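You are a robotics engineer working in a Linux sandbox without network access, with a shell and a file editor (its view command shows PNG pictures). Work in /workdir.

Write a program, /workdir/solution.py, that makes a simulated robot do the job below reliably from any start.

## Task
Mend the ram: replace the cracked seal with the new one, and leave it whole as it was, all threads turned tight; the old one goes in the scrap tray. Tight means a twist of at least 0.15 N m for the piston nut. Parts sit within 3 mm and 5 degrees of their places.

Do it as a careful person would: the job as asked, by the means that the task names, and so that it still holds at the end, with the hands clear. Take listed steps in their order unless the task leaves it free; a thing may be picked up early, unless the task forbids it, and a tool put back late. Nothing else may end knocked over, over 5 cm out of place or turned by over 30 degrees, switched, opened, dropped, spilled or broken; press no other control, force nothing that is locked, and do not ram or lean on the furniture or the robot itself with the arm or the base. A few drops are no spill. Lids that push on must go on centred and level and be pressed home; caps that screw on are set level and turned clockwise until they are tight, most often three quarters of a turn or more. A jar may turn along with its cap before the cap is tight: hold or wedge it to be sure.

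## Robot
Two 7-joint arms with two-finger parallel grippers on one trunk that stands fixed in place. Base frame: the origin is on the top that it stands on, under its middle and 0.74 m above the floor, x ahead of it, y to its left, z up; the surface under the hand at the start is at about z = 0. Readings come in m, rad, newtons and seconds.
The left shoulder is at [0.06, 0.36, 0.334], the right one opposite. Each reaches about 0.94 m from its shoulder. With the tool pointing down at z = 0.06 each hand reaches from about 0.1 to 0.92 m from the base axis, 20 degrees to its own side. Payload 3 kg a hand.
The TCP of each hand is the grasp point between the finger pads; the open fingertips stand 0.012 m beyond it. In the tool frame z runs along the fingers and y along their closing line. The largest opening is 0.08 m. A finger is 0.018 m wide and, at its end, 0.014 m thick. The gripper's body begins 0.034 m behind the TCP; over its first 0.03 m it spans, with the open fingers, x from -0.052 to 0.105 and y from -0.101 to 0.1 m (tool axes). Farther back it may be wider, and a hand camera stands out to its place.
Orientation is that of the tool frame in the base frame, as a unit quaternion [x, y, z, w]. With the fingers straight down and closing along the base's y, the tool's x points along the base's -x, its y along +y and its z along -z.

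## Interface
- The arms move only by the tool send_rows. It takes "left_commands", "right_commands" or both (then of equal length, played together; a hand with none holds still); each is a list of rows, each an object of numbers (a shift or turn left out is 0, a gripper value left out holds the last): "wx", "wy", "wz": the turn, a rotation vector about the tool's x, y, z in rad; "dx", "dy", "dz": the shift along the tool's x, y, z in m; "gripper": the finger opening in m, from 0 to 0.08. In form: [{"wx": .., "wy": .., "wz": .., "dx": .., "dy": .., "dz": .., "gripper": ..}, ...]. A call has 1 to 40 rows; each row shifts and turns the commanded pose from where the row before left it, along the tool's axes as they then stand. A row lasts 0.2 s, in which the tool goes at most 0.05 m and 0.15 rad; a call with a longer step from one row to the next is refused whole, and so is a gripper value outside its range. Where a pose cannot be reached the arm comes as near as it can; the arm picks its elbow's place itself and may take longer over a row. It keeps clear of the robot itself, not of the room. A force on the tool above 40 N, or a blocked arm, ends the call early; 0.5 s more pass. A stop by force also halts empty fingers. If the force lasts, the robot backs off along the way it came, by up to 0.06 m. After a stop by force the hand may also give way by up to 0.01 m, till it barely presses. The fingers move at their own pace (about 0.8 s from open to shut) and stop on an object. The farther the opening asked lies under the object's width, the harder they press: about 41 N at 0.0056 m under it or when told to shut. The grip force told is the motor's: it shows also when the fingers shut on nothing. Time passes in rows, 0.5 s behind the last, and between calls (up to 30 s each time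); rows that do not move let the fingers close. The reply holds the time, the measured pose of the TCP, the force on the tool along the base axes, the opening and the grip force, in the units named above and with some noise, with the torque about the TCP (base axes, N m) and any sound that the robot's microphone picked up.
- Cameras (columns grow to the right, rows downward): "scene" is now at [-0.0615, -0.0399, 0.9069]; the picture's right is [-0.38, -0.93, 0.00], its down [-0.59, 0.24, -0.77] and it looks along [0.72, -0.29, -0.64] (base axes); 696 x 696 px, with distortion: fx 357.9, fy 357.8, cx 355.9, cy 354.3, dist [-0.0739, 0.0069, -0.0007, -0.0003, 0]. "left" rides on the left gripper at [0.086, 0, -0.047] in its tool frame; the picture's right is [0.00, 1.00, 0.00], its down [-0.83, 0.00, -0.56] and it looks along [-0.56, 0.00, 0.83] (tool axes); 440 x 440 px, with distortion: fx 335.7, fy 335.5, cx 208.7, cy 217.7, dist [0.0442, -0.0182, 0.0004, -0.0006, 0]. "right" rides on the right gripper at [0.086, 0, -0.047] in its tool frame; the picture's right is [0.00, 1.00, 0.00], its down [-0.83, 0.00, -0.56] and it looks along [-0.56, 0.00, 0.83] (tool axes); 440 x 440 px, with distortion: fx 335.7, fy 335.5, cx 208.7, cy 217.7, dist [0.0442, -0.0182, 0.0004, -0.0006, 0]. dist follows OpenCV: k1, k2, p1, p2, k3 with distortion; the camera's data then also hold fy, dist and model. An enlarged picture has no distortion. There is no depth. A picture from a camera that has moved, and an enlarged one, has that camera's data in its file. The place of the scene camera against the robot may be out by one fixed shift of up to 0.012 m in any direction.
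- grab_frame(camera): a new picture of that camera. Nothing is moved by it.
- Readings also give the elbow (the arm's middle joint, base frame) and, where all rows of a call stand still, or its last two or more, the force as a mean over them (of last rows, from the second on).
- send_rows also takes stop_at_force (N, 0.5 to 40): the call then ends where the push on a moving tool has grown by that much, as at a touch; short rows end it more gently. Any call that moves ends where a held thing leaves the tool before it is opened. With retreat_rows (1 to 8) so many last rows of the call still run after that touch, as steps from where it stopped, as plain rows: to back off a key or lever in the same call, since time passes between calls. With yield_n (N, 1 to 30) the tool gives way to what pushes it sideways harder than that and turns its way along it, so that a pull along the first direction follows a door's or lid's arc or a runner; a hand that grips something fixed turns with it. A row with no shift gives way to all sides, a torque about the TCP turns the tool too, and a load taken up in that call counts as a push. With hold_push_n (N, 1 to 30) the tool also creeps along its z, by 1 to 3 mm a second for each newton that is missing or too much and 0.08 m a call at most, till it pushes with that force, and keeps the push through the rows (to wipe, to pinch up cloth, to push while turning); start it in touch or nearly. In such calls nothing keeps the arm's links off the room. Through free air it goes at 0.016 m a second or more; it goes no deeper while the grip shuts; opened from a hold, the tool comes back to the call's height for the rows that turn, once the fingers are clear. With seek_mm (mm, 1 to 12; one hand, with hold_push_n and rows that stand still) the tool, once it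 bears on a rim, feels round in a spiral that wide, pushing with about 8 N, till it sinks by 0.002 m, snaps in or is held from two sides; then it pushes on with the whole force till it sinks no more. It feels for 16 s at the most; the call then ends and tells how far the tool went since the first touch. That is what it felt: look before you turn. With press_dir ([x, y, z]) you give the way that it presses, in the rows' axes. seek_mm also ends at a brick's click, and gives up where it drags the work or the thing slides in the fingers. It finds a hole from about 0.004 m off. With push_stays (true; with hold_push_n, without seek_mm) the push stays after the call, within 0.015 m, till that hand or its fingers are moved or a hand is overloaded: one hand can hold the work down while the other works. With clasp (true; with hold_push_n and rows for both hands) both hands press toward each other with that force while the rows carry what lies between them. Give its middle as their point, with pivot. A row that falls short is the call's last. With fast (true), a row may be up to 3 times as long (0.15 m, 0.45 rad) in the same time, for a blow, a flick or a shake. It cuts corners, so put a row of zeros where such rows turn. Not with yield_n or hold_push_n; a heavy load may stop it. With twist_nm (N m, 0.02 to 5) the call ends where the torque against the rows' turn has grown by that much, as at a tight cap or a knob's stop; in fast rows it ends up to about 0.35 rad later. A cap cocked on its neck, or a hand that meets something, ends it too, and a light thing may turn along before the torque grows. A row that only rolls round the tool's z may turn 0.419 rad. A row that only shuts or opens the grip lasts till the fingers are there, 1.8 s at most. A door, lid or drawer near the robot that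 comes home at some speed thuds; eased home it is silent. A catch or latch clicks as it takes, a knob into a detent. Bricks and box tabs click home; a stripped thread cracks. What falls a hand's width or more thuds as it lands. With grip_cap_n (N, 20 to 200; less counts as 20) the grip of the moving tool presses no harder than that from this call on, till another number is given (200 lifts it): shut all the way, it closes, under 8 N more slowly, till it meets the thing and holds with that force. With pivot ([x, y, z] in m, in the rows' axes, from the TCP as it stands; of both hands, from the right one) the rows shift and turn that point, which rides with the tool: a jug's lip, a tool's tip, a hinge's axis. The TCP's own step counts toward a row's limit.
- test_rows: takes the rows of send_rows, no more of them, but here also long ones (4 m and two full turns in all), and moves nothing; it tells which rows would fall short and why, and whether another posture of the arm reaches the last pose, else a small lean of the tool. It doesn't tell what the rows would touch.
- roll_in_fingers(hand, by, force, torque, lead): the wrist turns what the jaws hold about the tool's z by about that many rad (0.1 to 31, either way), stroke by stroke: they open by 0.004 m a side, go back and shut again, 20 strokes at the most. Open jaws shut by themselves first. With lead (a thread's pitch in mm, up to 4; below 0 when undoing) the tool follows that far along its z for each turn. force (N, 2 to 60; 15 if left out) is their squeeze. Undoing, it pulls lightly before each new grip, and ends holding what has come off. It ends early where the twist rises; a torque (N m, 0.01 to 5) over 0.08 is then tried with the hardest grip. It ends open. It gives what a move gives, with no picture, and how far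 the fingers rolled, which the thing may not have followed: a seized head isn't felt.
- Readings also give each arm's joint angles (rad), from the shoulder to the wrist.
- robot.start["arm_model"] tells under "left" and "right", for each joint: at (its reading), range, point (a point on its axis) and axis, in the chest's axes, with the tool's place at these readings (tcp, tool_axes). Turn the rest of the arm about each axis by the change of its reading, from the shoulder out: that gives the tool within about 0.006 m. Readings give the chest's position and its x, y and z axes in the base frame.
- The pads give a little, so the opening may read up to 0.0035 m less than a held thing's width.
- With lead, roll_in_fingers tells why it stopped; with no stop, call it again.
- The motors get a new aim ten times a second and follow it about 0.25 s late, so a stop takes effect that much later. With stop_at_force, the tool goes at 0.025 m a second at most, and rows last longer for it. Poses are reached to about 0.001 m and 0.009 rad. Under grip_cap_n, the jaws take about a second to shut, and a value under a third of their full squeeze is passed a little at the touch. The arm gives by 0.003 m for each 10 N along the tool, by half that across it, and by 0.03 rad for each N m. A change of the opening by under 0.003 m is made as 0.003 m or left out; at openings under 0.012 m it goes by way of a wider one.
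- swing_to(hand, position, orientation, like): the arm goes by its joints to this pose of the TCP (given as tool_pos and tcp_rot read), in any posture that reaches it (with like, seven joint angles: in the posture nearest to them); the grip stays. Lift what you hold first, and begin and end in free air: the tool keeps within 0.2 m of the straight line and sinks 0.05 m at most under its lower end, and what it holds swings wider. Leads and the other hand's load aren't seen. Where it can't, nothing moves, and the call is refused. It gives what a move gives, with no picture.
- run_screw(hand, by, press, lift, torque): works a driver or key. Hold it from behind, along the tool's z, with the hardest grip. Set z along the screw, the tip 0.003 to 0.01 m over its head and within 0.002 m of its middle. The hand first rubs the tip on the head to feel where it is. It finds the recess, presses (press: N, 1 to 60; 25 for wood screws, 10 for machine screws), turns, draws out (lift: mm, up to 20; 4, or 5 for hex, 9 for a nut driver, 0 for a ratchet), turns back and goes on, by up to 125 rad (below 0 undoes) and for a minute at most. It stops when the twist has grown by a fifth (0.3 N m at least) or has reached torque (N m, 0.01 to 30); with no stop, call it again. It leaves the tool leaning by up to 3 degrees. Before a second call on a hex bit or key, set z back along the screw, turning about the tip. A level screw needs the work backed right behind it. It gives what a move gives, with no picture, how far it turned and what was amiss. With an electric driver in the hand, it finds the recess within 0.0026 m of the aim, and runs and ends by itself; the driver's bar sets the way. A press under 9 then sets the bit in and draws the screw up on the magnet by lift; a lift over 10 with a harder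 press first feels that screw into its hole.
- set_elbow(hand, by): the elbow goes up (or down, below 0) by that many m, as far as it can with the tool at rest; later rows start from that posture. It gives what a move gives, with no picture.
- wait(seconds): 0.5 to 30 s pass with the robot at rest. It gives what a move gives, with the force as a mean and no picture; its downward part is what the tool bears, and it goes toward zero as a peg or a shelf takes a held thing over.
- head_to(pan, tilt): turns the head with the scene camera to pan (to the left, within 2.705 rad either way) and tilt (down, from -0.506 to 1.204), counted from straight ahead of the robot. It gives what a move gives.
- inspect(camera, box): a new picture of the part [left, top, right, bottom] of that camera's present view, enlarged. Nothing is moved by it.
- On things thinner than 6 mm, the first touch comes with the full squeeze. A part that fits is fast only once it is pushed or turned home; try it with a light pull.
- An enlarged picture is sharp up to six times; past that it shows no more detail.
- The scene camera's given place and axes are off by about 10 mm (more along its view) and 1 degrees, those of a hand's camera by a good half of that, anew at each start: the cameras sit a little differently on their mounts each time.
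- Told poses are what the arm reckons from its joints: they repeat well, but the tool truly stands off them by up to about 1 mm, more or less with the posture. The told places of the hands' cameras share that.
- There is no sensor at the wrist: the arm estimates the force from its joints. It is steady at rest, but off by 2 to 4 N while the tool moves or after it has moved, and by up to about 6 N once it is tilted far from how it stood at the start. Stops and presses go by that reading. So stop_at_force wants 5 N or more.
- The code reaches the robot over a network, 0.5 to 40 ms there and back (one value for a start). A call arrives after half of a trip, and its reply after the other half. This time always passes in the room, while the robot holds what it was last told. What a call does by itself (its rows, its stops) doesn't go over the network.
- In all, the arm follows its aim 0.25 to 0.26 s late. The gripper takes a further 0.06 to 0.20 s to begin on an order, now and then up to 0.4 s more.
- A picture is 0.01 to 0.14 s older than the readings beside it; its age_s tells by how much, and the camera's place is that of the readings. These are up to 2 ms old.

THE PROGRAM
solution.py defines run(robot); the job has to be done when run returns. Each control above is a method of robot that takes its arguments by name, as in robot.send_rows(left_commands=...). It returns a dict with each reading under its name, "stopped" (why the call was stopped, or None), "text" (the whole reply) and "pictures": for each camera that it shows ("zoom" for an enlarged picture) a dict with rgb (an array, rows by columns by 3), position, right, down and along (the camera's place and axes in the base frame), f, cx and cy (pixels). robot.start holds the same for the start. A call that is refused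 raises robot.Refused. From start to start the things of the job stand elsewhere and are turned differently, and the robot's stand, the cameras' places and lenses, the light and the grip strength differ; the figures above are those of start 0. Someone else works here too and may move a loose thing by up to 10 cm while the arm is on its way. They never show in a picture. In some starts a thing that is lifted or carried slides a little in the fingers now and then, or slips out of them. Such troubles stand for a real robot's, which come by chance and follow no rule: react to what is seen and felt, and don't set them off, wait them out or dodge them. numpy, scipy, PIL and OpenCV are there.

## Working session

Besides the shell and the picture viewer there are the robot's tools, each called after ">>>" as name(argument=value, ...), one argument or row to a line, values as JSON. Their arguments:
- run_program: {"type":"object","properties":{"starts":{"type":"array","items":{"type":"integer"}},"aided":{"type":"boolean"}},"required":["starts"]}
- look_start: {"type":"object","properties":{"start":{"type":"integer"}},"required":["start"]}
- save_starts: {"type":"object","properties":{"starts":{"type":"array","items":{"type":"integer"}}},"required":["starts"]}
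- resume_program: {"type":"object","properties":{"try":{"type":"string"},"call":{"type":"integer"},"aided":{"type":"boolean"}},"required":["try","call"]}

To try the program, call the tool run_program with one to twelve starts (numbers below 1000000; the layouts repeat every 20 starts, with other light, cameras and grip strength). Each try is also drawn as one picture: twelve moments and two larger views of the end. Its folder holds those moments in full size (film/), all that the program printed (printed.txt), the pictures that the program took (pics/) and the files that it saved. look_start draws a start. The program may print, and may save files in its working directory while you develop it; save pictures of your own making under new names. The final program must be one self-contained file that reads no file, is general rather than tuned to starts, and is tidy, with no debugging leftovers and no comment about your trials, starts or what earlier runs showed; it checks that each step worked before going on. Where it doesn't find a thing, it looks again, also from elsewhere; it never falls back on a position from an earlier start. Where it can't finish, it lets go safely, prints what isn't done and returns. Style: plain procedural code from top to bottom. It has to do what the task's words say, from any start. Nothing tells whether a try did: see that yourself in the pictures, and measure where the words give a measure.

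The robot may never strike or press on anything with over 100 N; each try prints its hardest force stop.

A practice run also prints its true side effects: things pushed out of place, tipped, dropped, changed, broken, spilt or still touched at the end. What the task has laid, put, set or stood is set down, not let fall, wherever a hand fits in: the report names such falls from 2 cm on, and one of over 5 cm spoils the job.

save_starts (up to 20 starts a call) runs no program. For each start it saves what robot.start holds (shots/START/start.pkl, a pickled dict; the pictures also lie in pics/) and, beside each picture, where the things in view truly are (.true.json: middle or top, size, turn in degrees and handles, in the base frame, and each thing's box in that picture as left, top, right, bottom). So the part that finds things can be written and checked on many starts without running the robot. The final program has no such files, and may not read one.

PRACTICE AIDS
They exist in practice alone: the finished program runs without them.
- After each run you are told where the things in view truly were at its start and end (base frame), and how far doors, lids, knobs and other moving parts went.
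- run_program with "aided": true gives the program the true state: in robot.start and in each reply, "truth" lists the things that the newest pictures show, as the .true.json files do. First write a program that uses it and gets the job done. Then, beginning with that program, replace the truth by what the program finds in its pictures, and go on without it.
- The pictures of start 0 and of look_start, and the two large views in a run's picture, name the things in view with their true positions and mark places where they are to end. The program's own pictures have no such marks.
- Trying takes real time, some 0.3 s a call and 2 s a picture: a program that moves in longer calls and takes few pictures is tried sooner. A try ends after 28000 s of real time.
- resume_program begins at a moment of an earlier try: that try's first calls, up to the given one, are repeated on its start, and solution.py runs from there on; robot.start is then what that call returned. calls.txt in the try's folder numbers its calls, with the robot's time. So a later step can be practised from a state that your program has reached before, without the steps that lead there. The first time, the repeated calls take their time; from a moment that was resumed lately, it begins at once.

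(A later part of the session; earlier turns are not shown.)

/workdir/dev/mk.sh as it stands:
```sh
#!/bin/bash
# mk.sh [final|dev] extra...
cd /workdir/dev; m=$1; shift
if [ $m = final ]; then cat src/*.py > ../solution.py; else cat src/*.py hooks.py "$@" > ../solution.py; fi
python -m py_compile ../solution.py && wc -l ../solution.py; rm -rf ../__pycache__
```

```bash
cd /workdir && dev/mk.sh dev x_drop.py
```

```text
2353 ../solution.py
```

>>> run_program(
  starts=[600000,600001,600002,600004,600005,600007,600009,600012,600013,600016,600018,600019],
  aided=true,
)

```text
start 600000: the program ran to its end; ended at 1293 s after 661 calls; force stops 0; side effects: ram plate on the floor; picture: runs/049_start600000/film.png
truly, at the start (base frame, m): piston body middle [0.55, -0.06, 0.083], turned 0.0 degrees; guide ring middle [0.55, -0.06, 0.072], turned 0.0 degrees; backing ring middle [0.55, -0.06, 0.079], turned 0.0 degrees; new seal middle [0.52, -0.183, 0.005], turned -76.0 degrees; backing ring middle [0.55, -0.06, 0.095], turned 0.0 degrees; guide ring middle [0.55, -0.06, 0.102], turned 0.0 degrees; piston plate middle [0.55, -0.06, 0.112], turned 0.0 degrees; buffer ring middle [0.55, -0.06, 0.121], turned 0.0 degrees; cushion sleeve middle [0.55, -0.06, 0.135], turned 0.0 degrees; thick washer middle [0.55, -0.06, 0.148], turned 0.0 degrees; piston nut middle [0.55, -0.06, 0.157], turned 0.0 degrees; cracked seal middle [0.55, -0.06, 0.087], turned 0.0 degrees; ram scrap top [0.828, -0.108, 0.004], turned 26.0 degrees; leaflet middle [0.569, 0.271, 0.133], turned 18.0 degrees
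truly, at the end (base frame, m): piston body middle [0.55, -0.06, 0.083], turned -1.0 degrees; guide ring middle [0.55, -0.059, 0.072], turned -1.0 degrees; backing ring middle [0.55, -0.059, 0.079], turned -1.0 degrees; new seal middle [0.55, -0.06, 0.087], turned -48.0 degrees; backing ring middle [0.549, -0.06, 0.095], turned 2.0 degrees; guide ring middle [0.55, -0.059, 0.102], turned -18.0 degrees; piston plate middle [-1.927, 3.465, -0.715], turned -55.0 degrees; buffer ring middle [0.375, -0.125, 0.005], turned 29.0 degrees; cushion sleeve middle [0.426, 0.028, 0.01], turned -21.0 degrees; thick washer middle [0.399, -0.076, 0.003], turned -15.0 degrees; piston nut middle [0.65, 0.049, 0.007], turned -1.0 degrees; cracked seal middle [0.828, -0.107, 0.009], turned 143.0 degrees; ram scrap top [0.828, -0.108, 0.004], turned 26.0 degrees
Not done: the piston plate lies where no hand gets at it. Not on the rod: thick washer, cushion sleeve, buffer ring, piston plate, piston nut. The cracked seal is in the scrap tray.

start 600001: the program ran to its end; ended at 1407 s after 741 calls; force stops 0; side effects: none; picture: runs/049_start600001/film.png
truly, at the start (base frame, m): guide ring middle [0.29, -0.2, 0.072], turned -90.0 degrees; new seal middle [0.349, -0.018, 0.013], turned 162.0 degrees; guide ring middle [0.29, -0.2, 0.102], turned -90.0 degrees; piston plate middle [0.29, -0.2, 0.112], turned -90.0 degrees; buffer ring middle [0.29, -0.2, 0.121], turned -90.0 degrees; cushion sleeve middle [0.29, -0.2, 0.135], turned -90.0 degrees; thick washer middle [0.29, -0.2, 0.148], turned -90.0 degrees; piston nut middle [0.29, -0.2, 0.157], turned -90.0 degrees; cracked seal middle [0.29, -0.2, 0.087], turned -90.0 degrees; ram scrap top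 [0.345, -0.538, 0.004], turned -103.0 degrees; leaflet middle [0.605, -0.112, 0.133], turned -81.0 degrees; scrap tray middle [0.345, -0.538, 0.016], turned -103.0 degrees
truly, at the end (base frame, m): piston body middle [0.29, -0.2, 0.083], turned -91.0 degrees; guide ring middle [0.289, -0.2, 0.072], turned -90.0 degrees; backing ring middle [0.289, -0.2, 0.079], turned -90.0 degrees; new seal middle [0.29, -0.201, 0.087], turned 134.0 degrees; backing ring middle [0.29, -0.2, 0.095], turned -160.0 degrees; guide ring middle [0.29, -0.2, 0.102], turned -75.0 degrees; piston plate middle [0.29, -0.2, 0.111], turned -135.0 degrees; buffer ring middle [0.29, -0.2, 0.121], turned -128.0 degrees; cushion sleeve middle [0.29, -0.2, 0.135], turned -91.0 degrees; thick washer middle [0.29, -0.2, 0.148], turned -1.0 degrees; piston nut middle [0.29, -0.2, 0.157], turned -113.0 degrees; cracked seal middle [0.357, -0.539, 0.009], turned -159.0 degrees; ram scrap top [0.345, -0.538, 0.004], turned -103.0 degrees
The ram is whole again, with the new seal; the cracked one lies in the scrap tray.

start 600002: the program ran to its end; ended at 775 s after 408 calls; force stops 0; side effects: ram seal old is still touched; picture: runs/049_start600002/film.png
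truly, at the start (base frame, m): piston body middle [0.29, 0.0, 0.083], turned -90.0 degrees; guide ring middle [0.29, 0.0, 0.072], turned -90.0 degrees; new seal middle [0.294, 0.126, 0.005], turned 64.0 degrees; backing ring middle [0.29, 0.0, 0.095], turned -90.0 degrees; guide ring middle [0.29, 0.0, 0.102], turned -90.0 degrees; piston plate middle [0.29, 0.0, 0.112], turned -90.0 degrees; buffer ring middle [0.29, 0.0, 0.121], turned -90.0 degrees; cushion sleeve middle [0.29, 0.0, 0.135], turned -90.0 degrees; thick washer middle [0.29, 0.0, 0.148], turned -90.0 degrees; piston nut middle [0.29, 0.0, 0.157], turned -90.0 degrees; cracked seal middle [0.29, 0.0, 0.087], turned -90.0 degrees; ram scrap top [0.282, -0.245, 0.004], turned -78.0 degrees; ram tube middle [0.66, -0.44, 0.049], turned 0.0 degrees; leaflet middle [0.615, 0.119, 0.133], turned -88.0 degrees
truly, at the end (base frame, m): piston body middle [0.29, 0.0, 0.083], turned -91.0 degrees; guide ring middle [0.29, 0.0, 0.072], turned -91.0 degrees; backing ring middle [0.289, 0.0, 0.079], turned -91.0 degrees; new seal middle [0.294, 0.126, 0.005], turned 64.0 degrees; backing ring middle [0.124, -0.124, 0.003], turned -33.0 degrees; guide ring middle [0.423, 0.05, 0.004], turned -149.0 degrees; piston plate middle [0.175, 0.175, 0.005], turned -30.0 degrees; buffer ring middle [0.424, -0.126, 0.005], turned -148.0 degrees; cushion sleeve middle [0.125, -0.05, 0.01], turned -45.0 degrees; thick washer middle [0.45, -0.049, 0.003], turned -77.0 degrees; piston nut middle [0.374, -0.151, 0.007], turned -121.0 degrees; cracked seal middle [0.199, -0.107, 0.16], turned 101.0 degrees; ram scrap top [0.282, -0.245, 0.004], turned -78.0 degrees; scrap tray middle [0.282, -0.245, 0.016], turned -78.0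 degrees; seal block middle [0.321, 0.25, 0.008], turned -66.0 degrees; piston middle [0.21, -1.04, 0.036], turned -90.0 degrees
Not done: there is no place to set the cracked seal down. Not on the rod: new seal, thick washer, cushion sleeve, buffer ring, piston plate, guide ring, backing ring, piston nut. The cracked seal is not in the scrap tray.
The left hand stays where it is: there is no place to set the cracked seal down.

start 600004: the program ran to its end; ended at 1324 s after 793 calls; force stops 0; side effects: none; picture: runs/049_start600004/film.png
truly, at the start (base frame, m): piston body middle [0.276, -0.219, 0.083], turned -45.0 degrees; guide ring middle [0.276, -0.219, 0.072], turned -45.0 degrees; new seal middle [0.054, -0.139, 0.016], turned -122.0 degrees; backing ring middle [0.276, -0.219, 0.095], turned -45.0 degrees; guide ring middle [0.276, -0.219, 0.102], turned -45.0 degrees; piston plate middle [0.276, -0.219, 0.112], turned -45.0 degrees; buffer ring middle [0.276, -0.219, 0.121], turned -45.0 degrees; cushion sleeve middle [0.276, -0.219, 0.135], turned -45.0 degrees; thick washer middle [0.276, -0.219, 0.148], turned -45.0 degrees; piston nut middle [0.276, -0.219, 0.157], turned -45.0 degrees; cracked seal middle [0.276, -0.219, 0.087], turned -45.0 degrees; ram scrap top [0.392, -0.535, 0.004], turned -48.0 degrees; leaflet middle [0.428, -0.026, 0.133], turned -58.0 degrees; scrap tray middle [0.392, -0.535, 0.016], turned -48.0 degrees
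truly, at the end (base frame, m): guide ring middle [0.276, -0.219, 0.072], turned -45.0 degrees; new seal middle [0.276, -0.219, 0.087], turned -102.0 degrees; backing ring middle [0.276, -0.22, 0.095], turned -34.0 degrees; guide ring middle [0.276, -0.22, 0.102], turned -55.0 degrees; piston plate middle [0.276, -0.219, 0.112], turned -45.0 degrees; buffer ring middle [0.276, -0.219, 0.121], turned -42.0 degrees; cushion sleeve middle [0.276, -0.219, 0.136], turned -10.0 degrees; thick washer middle [0.276, -0.219, 0.148], turned -60.0 degrees; piston nut middle [0.058, -0.034, 0.011], turned -145.0 degrees; cracked seal middle [0.392, -0.537, 0.009], turned -26.0 degrees; ram scrap top [0.392, -0.535, 0.004], turned -48.0 degrees
Not done: the piston nut lies where no hand gets at it. Not on the rod: piston nut. The cracked seal is in the scrap tray.

start 600005: the program ran to its end; ended at 1803 s after 973 calls; force stops 0; side effects: none; picture: runs/049_start600005/film.png
truly, at the start (base frame, m): new seal middle [0.354, -0.066, 0.005], turned -140.0 degrees; guide ring middle [0.29, -0.2, 0.102], turned -90.0 degrees; piston plate middle [0.29, -0.2, 0.112], turned -90.0 degrees; buffer ring middle [0.29, -0.2, 0.121], turned -90.0 degrees; cushion sleeve middle [0.29, -0.2, 0.135], turned -90.0 degrees; thick washer middle [0.29, -0.2, 0.148], turned -90.0 degrees; piston nut middle [0.29, -0.2, 0.157], turned -90.0 degrees; cracked seal middle [0.29, -0.2, 0.087], turned -90.0 degrees; ram scrap top [0.407, -0.482, 0.004], turned -66.0 degrees; leaflet middle [0.59, -0.112, 0.133], turned -85.0 degrees; scrap tray middle [0.407, -0.482, 0.016], turned -66.0 degrees
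truly, at the end (base frame, m): piston body middle [0.29, -0.2, 0.083], turned -85.0 degrees; guide ring middle [0.29, -0.2, 0.072], turned -86.0 degrees; backing ring middle [0.29, -0.2, 0.079], turned -86.0 degrees; new seal middle [0.29, -0.201, 0.087], turned -167.0 degrees; backing ring middle [0.29, -0.2, 0.095], turned 172.0 degrees; guide ring middle [0.289, -0.2, 0.102], turned -91.0 degrees; piston plate middle [0.29, -0.2, 0.111], turned -120.0 degrees; buffer ring middle [0.29, -0.2, 0.121], turned -44.0 degrees; cushion sleeve middle [0.29, -0.2, 0.135], turned 149.0 degrees; thick washer middle [0.29, -0.2, 0.148], turned -93.0 degrees; piston nut middle [0.29, -0.2, 0.157], turned -50.0 degrees; cracked seal middle [0.408, -0.484, 0.009], turned 46.0 degrees; ram scrap top [0.407, -0.484, 0.004], turned -65.0 degrees
The ram is whole again, with the new seal; the cracked one lies in the scrap tray.

start 600007: the program ran to its end; ended at 1758 s after 988 calls; force stops 0; side effects: none; picture: runs/049_start600007/film.png
truly, at the start (base frame, m): new seal middle [0.172, -0.012, 0.016], turned -97.0 degrees; backing ring middle [0.19, -0.15, 0.095], turned -90.0 degrees; guide ring middle [0.19, -0.15, 0.102], turned -90.0 degrees; piston plate middle [0.19, -0.15, 0.112], turned -90.0 degrees; buffer ring middle [0.19, -0.15, 0.121], turned -90.0 degrees; cushion sleeve middle [0.19, -0.15, 0.135], turned -90.0 degrees; thick washer middle [0.19, -0.15, 0.148], turned -90.0 degrees; piston nut middle [0.19, -0.15, 0.157], turned -90.0 degrees; cracked seal middle [0.19, -0.15, 0.087], turned -90.0 degrees; ram scrap top [0.276, -0.37, 0.004], turned -123.0 degrees; ram tube middle [0.56, -0.59, 0.049], turned 0.0 degrees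; leaflet middle [0.546, -0.188, 0.133], turned -99.0 degrees; scrap tray middle [0.276, -0.37, 0.016], turned -123.0 degrees
truly, at the end (base frame, m): piston body middle [0.19, -0.15, 0.083], turned -90.0 degrees; guide ring middle [0.19, -0.15, 0.072], turned -91.0 degrees; backing ring middle [0.19, -0.15, 0.079], turned -91.0 degrees; new seal middle [0.19, -0.15, 0.087], turned -137.0 degrees; backing ring middle [0.189, -0.149, 0.095], turned -55.0 degrees; guide ring middle [0.19, -0.15, 0.102], turned -79.0 degrees; piston plate middle [0.19, -0.15, 0.111], turned -4.0 degrees; buffer ring middle [0.19, -0.15, 0.121], turned -106.0 degrees; cushion sleeve middle [0.19, -0.15, 0.135], turned -17.0 degrees; thick washer middle [0.19, -0.15, 0.148], turned -78.0 degrees; piston nut middle [0.19, -0.15, 0.157], turned 13.0 degrees; cracked seal middle [0.278, -0.369, 0.009], turned 122.0 degrees; ram scrap top [0.276, -0.37, 0.004], turned -123.0 degrees
The ram is whole again, with the new seal; the cracked one lies in the scrap tray.

start 600009: the program ran to its end; ended at 1747 s after 946 calls; force stops 0; side effects: none; picture: runs/049_start600009/film.png
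truly, at the start (base frame, m): piston body middle [0.29, -0.2, 0.083], turned -90.0 degrees; guide ring middle [0.29, -0.2, 0.072], turned -90.0 degrees; backing ring middle [0.29, -0.2, 0.079], turned -90.0 degrees; new seal middle [0.374, -0.245, 0.005], turned 160.0 degrees; backing ring middle [0.29, -0.2, 0.095], turned -90.0 degrees; guide ring middle [0.29, -0.2, 0.102], turned -90.0 degrees; piston plate middle [0.29, -0.2, 0.112], turned -90.0 degrees; buffer ring middle [0.29, -0.2, 0.121], turned -90.0 degrees; cushion sleeve middle [0.29, -0.2, 0.135], turned -90.0 degrees; thick washer middle [0.29, -0.2, 0.148], turned -90.0 degrees; piston nut middle [0.29, -0.2, 0.157], turned -90.0 degrees; cracked seal middle [0.29, -0.2, 0.087], turned -90.0 degrees; ram scrap top [0.336, -0.391, 0.004], turned -55.0 degrees; leaflet middle [0.554, -0.237, 0.133], turned -91.0 degrees; scrap tray middle [0.336, -0.391, 0.016], turned -55.0 degrees
truly, at the end (base frame, m): piston body middle [0.29, -0.2, 0.083], turned -88.0 degrees; guide ring middle [0.29, -0.2, 0.072], turned -88.0 degrees; backing ring middle [0.29, -0.2, 0.079], turned -88.0 degrees; new seal middle [0.29, -0.201, 0.087], turned 131.0 degrees; guide ring middle [0.29, -0.2, 0.102], turned -93.0 degrees; piston plate middle [0.29, -0.2, 0.111], turned 177.0 degrees; buffer ring middle [0.29, -0.2, 0.121], turned -76.0 degrees; thick washer middle [0.29, -0.2, 0.148], turned -77.0 degrees; piston nut middle [0.29, -0.2, 0.157], turned 67.0 degrees; cracked seal middle [0.342, -0.386, 0.009], turned -160.0 degrees; ram scrap top [0.336, -0.391, 0.004], turned -55.0 degrees
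The ram is whole again, with the new seal; the cracked one lies in the scrap tray.

start 600012: the program ran to its end; ended at 1428 s after 767 calls; force stops 0; side effects: none; picture: runs/049_start600012/film.png
truly, at the start (base frame, m): piston body middle [0.55, -0.06, 0.083], turned 0.0 degrees; guide ring middle [0.55, -0.06, 0.072], turned 0.0 degrees; backing ring middle [0.55, -0.06, 0.079], turned 0.0 degrees; new seal middle [0.558, -0.199, 0.005], turned 169.0 degrees; backing ring middle [0.55, -0.06, 0.095], turned 0.0 degrees; guide ring middle [0.55, -0.06, 0.102], turned 0.0 degrees; piston plate middle [0.55, -0.06, 0.112], turned 0.0 degrees; buffer ring middle [0.55, -0.06, 0.121], turned 0.0 degrees; cushion sleeve middle [0.55, -0.06, 0.135], turned 0.0 degrees; thick washer middle [0.55, -0.06, 0.148], turned 0.0 degrees; piston nut middle [0.55, -0.06, 0.157], turned 0.0 degrees; cracked seal middle [0.55, -0.06, 0.087], turned 0.0 degrees; ram scrap top [0.878, -0.137, 0.004], turned 0.0 degrees; leaflet middle [0.424, 0.242, 0.133], turned 17.0 degrees
truly, at the end (base frame, m): piston body middle [0.55, -0.06, 0.083], turned 0.0 degrees; guide ring middle [0.55, -0.06, 0.072], turned 0.0 degrees; backing ring middle [0.55, -0.06, 0.079], turned 0.0 degrees; new seal middle [0.55, -0.06, 0.087], turned -160.0 degrees; backing ring middle [0.55, -0.061, 0.095], turned -49.0 degrees; guide ring middle [0.55, -0.06, 0.102], turned -21.0 degrees; piston plate middle [0.55, -0.06, 0.111], turned 15.0 degrees; buffer ring middle [0.55, -0.06, 0.121], turned 134.0 degrees; cushion sleeve middle [0.55, -0.06, 0.135], turned 35.0 degrees; thick washer middle [0.55, -0.06, 0.148], turned 30.0 degrees; piston nut middle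 [0.55, -0.06, 0.157], turned -78.0 degrees; cracked seal middle [0.85, -0.137, 0.009], turned 148.0 degrees; ram scrap top [0.878, -0.137, 0.004], turned 0.0 degrees
The ram is whole again, with the new seal; the cracked one lies in the scrap tray.

start 600013: the program ran to its end; ended at 1504 s after 769 calls; force stops 0; side effects: none; picture: runs/049_start600013/film.png
truly, at the start (base frame, m): piston body middle [0.55, -0.06, 0.083], turned 0.0 degrees; guide ring middle [0.55, -0.06, 0.072], turned 0.0 degrees; backing ring middle [0.55, -0.06, 0.079], turned 0.0 degrees; new seal middle [0.467, -0.046, 0.014], turned -32.0 degrees; backing ring middle [0.55, -0.06, 0.095], turned 0.0 degrees; guide ring middle [0.55, -0.06, 0.102], turned 0.0 degrees; piston plate middle [0.55, -0.06, 0.112], turned 0.0 degrees; buffer ring middle [0.55, -0.06, 0.121], turned 0.0 degrees; cushion sleeve middle [0.55, -0.06, 0.135], turned 0.0 degrees; thick washer middle [0.55, -0.06, 0.148], turned 0.0 degrees; piston nut middle [0.55, -0.06, 0.157], turned 0.0 degrees; cracked seal middle [0.55, -0.06, 0.087], turned 0.0 degrees; ram scrap top [0.765, -0.039, 0.004], turned 39.0 degrees; leaflet middle [0.393, 0.273, 0.133], turned 0.0 degrees; seal block middle [0.302, 0.046, 0.008], turned 27.0 degrees
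truly, at the end (base frame, m): 
The ram is whole again, with the new seal; the cracked one lies in the scrap tray.

start 600016: the program ran to its end; ended at 1545 s after 835 calls; force stops 0; side effects: none; picture: runs/049_start600016/film.png
truly, at the start (base frame, m): guide ring middle [0.276, -0.148, 0.072], turned -45.0 degrees; new seal middle [0.171, 0.009, 0.013], turned -69.0 degrees; backing ring middle [0.276, -0.148, 0.095], turned -45.0 degrees; guide ring middle [0.276, -0.148, 0.102], turned -45.0 degrees; piston plate middle [0.276, -0.148, 0.112], turned -45.0 degrees; buffer ring middle [0.276, -0.148, 0.121], turned -45.0 degrees; cushion sleeve middle [0.276, -0.148, 0.135], turned -45.0 degrees; thick washer middle [0.276, -0.148, 0.148], turned -45.0 degrees; piston nut middle [0.276, -0.148, 0.157], turned -45.0 degrees; cracked seal middle [0.276, -0.148, 0.087], turned -45.0 degrees; ram scrap top [0.357, -0.368, 0.004], turned -48.0 degrees; leaflet middle [0.4, 0.089, 0.133], turned -32.0 degrees; scrap tray middle [0.357, -0.368, 0.016], turned -48.0 degrees
truly, at the end (base frame, m): guide ring middle [0.275, -0.149, 0.072], turned -43.0 degrees; new seal middle [0.276, -0.149, 0.087], turned -2.0 degrees; backing ring middle [0.275, -0.149, 0.095], turned 115.0 degrees; guide ring middle [0.276, -0.149, 0.102], turned 45.0 degrees; piston plate middle [0.275, -0.148, 0.111], turned 59.0 degrees; buffer ring middle [0.275, -0.148, 0.121], turned -75.0 degrees; cushion sleeve middle [0.276, -0.149, 0.135], turned 30.0 degrees; thick washer middle [0.276, -0.148, 0.148], turned -76.0 degrees; piston nut middle [0.276, -0.148, 0.157], turned -66.0 degrees; cracked seal middle [0.356, -0.37, 0.009], turned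 -78.0 degrees; ram scrap top [0.357, -0.368, 0.004], turned -48.0 degrees
The ram is whole again, with the new seal; the cracked one lies in the scrap tray.

start 600018: the program ran to its end; ended at 1913 s after 1044 calls; force stops 0; side effects: none; picture: runs/049_start600018/film.png
truly, at the start (base frame, m): guide ring middle [0.29, 0.1, 0.072], turned -90.0 degrees; new seal middle [0.397, 0.284, 0.012], turned 90.0 degrees; guide ring middle [0.29, 0.1, 0.102], turned -90.0 degrees; piston plate middle [0.29, 0.1, 0.112], turned -90.0 degrees; buffer ring middle [0.29, 0.1, 0.121], turned -90.0 degrees; cushion sleeve middle [0.29, 0.1, 0.135], turned -90.0 degrees; thick washer middle [0.29, 0.1, 0.148], turned -90.0 degrees; piston nut middle [0.29, 0.1, 0.157], turned -90.0 degrees; cracked seal middle [0.29, 0.1, 0.087], turned -90.0 degrees; ram scrap top [0.173, -0.146, 0.004], turned -71.0 degrees; leaflet middle [0.606, 0.061, 0.133], turned -89.0 degrees; seal block middle [0.351, 0.25, 0.008], turned -60.0 degrees
truly, at the end (base frame, m): guide ring middle [0.29, 0.1, 0.072], turned -91.0 degrees; new seal middle [0.29, 0.1, 0.087], turned 63.0 degrees; backing ring middle [0.29, 0.099, 0.095], turned -153.0 degrees; guide ring middle [0.29, 0.099, 0.102], turned 103.0 degrees; piston plate middle [0.29, 0.1, 0.111], turned -31.0 degrees; buffer ring middle [0.29, 0.1, 0.121], turned 153.0 degrees; cushion sleeve middle [0.29, 0.1, 0.135], turned -107.0 degrees; thick washer middle [0.29, 0.1, 0.148], turned -152.0 degrees; piston nut middle [0.29, 0.1, 0.157], turned -21.0 degrees; cracked seal middle [0.184, -0.141, 0.009], turned -167.0 degrees; ram scrap top [0.173, -0.146, 0.004], turned -70.0 degrees; piston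 middle [0.21, -0.94, 0.036], turned -90.0 degrees; piston middle [0.21, -0.98, 0.036], turned -90.0 degrees; piston middle [0.25, -0.96, 0.036], turned -90.0 degrees; piston middle [0.21, -1.02, 0.036], turned -90.0 degrees; piston middle [0.25, -1.0, 0.036], turned -90.0 degrees
The ram is whole again, with the new seal; the cracked one lies in the scrap tray.

start 600019: the program ran to its end; ended at 1400 s after 728 calls; force stops 0; side effects: none; picture: runs/049_start600019/film.png
truly, at the start (base frame, m): piston body middle [0.55, -0.06, 0.083], turned 0.0 degrees; guide ring middle [0.55, -0.06, 0.072], turned 0.0 degrees; backing ring middle [0.55, -0.06, 0.079], turned 0.0 degrees; new seal middle [0.474, 0.031, 0.005], turned 92.0 degrees; backing ring middle [0.55, -0.06, 0.095], turned 0.0 degrees; guide ring middle [0.55, -0.06, 0.102], turned 0.0 degrees; piston plate middle [0.55, -0.06, 0.112], turned 0.0 degrees; buffer ring middle [0.55, -0.06, 0.121], turned 0.0 degrees; cushion sleeve middle [0.55, -0.06, 0.135], turned 0.0 degrees; thick washer middle [0.55, -0.06, 0.148], turned 0.0 degrees; piston nut middle [0.55, -0.06, 0.157], turned 0.0 degrees; cracked seal middle [0.55, -0.06, 0.087], turned 0.0 degrees; ram scrap top [0.814, -0.135, 0.004], turned -35.0 degrees; leaflet middle [0.394, 0.204, 0.133], turned 1.0 degrees
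truly, at the end (base frame, m): piston body middle [0.55, -0.06, 0.083], turned -4.0 degrees; guide ring middle [0.55, -0.06, 0.072], turned -4.0 degrees; backing ring middle [0.55, -0.06, 0.079], turned -4.0 degrees; new seal middle [0.55, -0.06, 0.087], turned 91.0 degrees; backing ring middle [0.55, -0.06, 0.095], turned 79.0 degrees; guide ring middle [0.55, -0.06, 0.102], turned -136.0 degrees; piston plate middle [0.55, -0.06, 0.111], turned -45.0 degrees; buffer ring middle [0.55, -0.06, 0.121], turned 16.0 degrees; cushion sleeve middle [0.55, -0.06, 0.135], turned -166.0 degrees; thick washer middle [0.55, -0.06, 0.148], turned -16.0 degrees; piston nut middle [0.55, -0.06, 0.157], turned -22.0 degrees; cracked seal middle [0.814, -0.134, 0.009], turned 1.0 degrees; ram scrap top [0.814, -0.135, 0.004], turned -35.0 degrees
The ram is whole again, with the new seal; the cracked one lies in the scrap tray.
```

```bash
cd /workdir; wc -l dev/src/*; ls runs | tail -15; cat dev/mk.sh; cat dev/lg.sh; cat dev/ev.sh
```

```text
   248 dev/src/10_head.py
   138 dev/src/20_arm.py
   280 dev/src/30_move.py
   281 dev/src/40_see.py
   433 dev/src/50_find.py
   334 dev/src/60_handle.py
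   491 dev/src/70_job.py
  2205 total
048_start500031
048_start500034
048_start500037
049_start600000
049_start600001
049_start600002
049_start600004
049_start600005
049_start600007
049_start600009
049_start600012
049_start600013
049_start600016
049_start600018
049_start600019
#!/bin/bash
# mk.sh [final|dev] extra...
cd /workdir/dev; m=$1; shift
if [ $m = final ]; then cat src/*.py > ../solution.py; else cat src/*.py hooks.py "$@" > ../solution.py; fi
python -m py_compile ../solution.py && wc -l ../solution.py; rm -rf ../__pycache__
#!/bin/bash
# lg.sh run from-regex [lines] [width]
awk -v p="$2" 'f||$0~p{f=1;print}' /workdir/runs/$1/log.txt | grep -v 'swing .*0.1153\|swing .*0.1154' | sed -e 's/; the commanded pose now.*//; s/the force on the tool changed by as much as was asked/force/; s/  */ /g' | head -${3:-60} | cut -c1-${4:-200}
#!/bin/bash
# ev.sh run : the events of a run
grep -E 'DROP|left the tool|recover .*->|search .*->|search ->|recover ->|look_closely|find_askew|feel_for_nut|drag [a-z]|Not done|shift [a-z]|press_on .*-> (-0.00[2-9]|0.00[2-9]|-?0.0[1-9])|put_on -> False|TRAVEL|REFUSED|pick -> None' /workdir/runs/$1/log.txt | sed -e 's/  */ /g; s/send_rows.*left the tool.*/NATURAL/; s/ p\[.*//; s/ [0-9]*s$//; s/\(\.[0-9][0-9][0-9]\)[0-9]/\1/g; s/\[ /[/g; s/TRAVEL FAILED.*/TF/' | grep -v 'search ->\|TF$' | cut -c1-${2:-150}
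```

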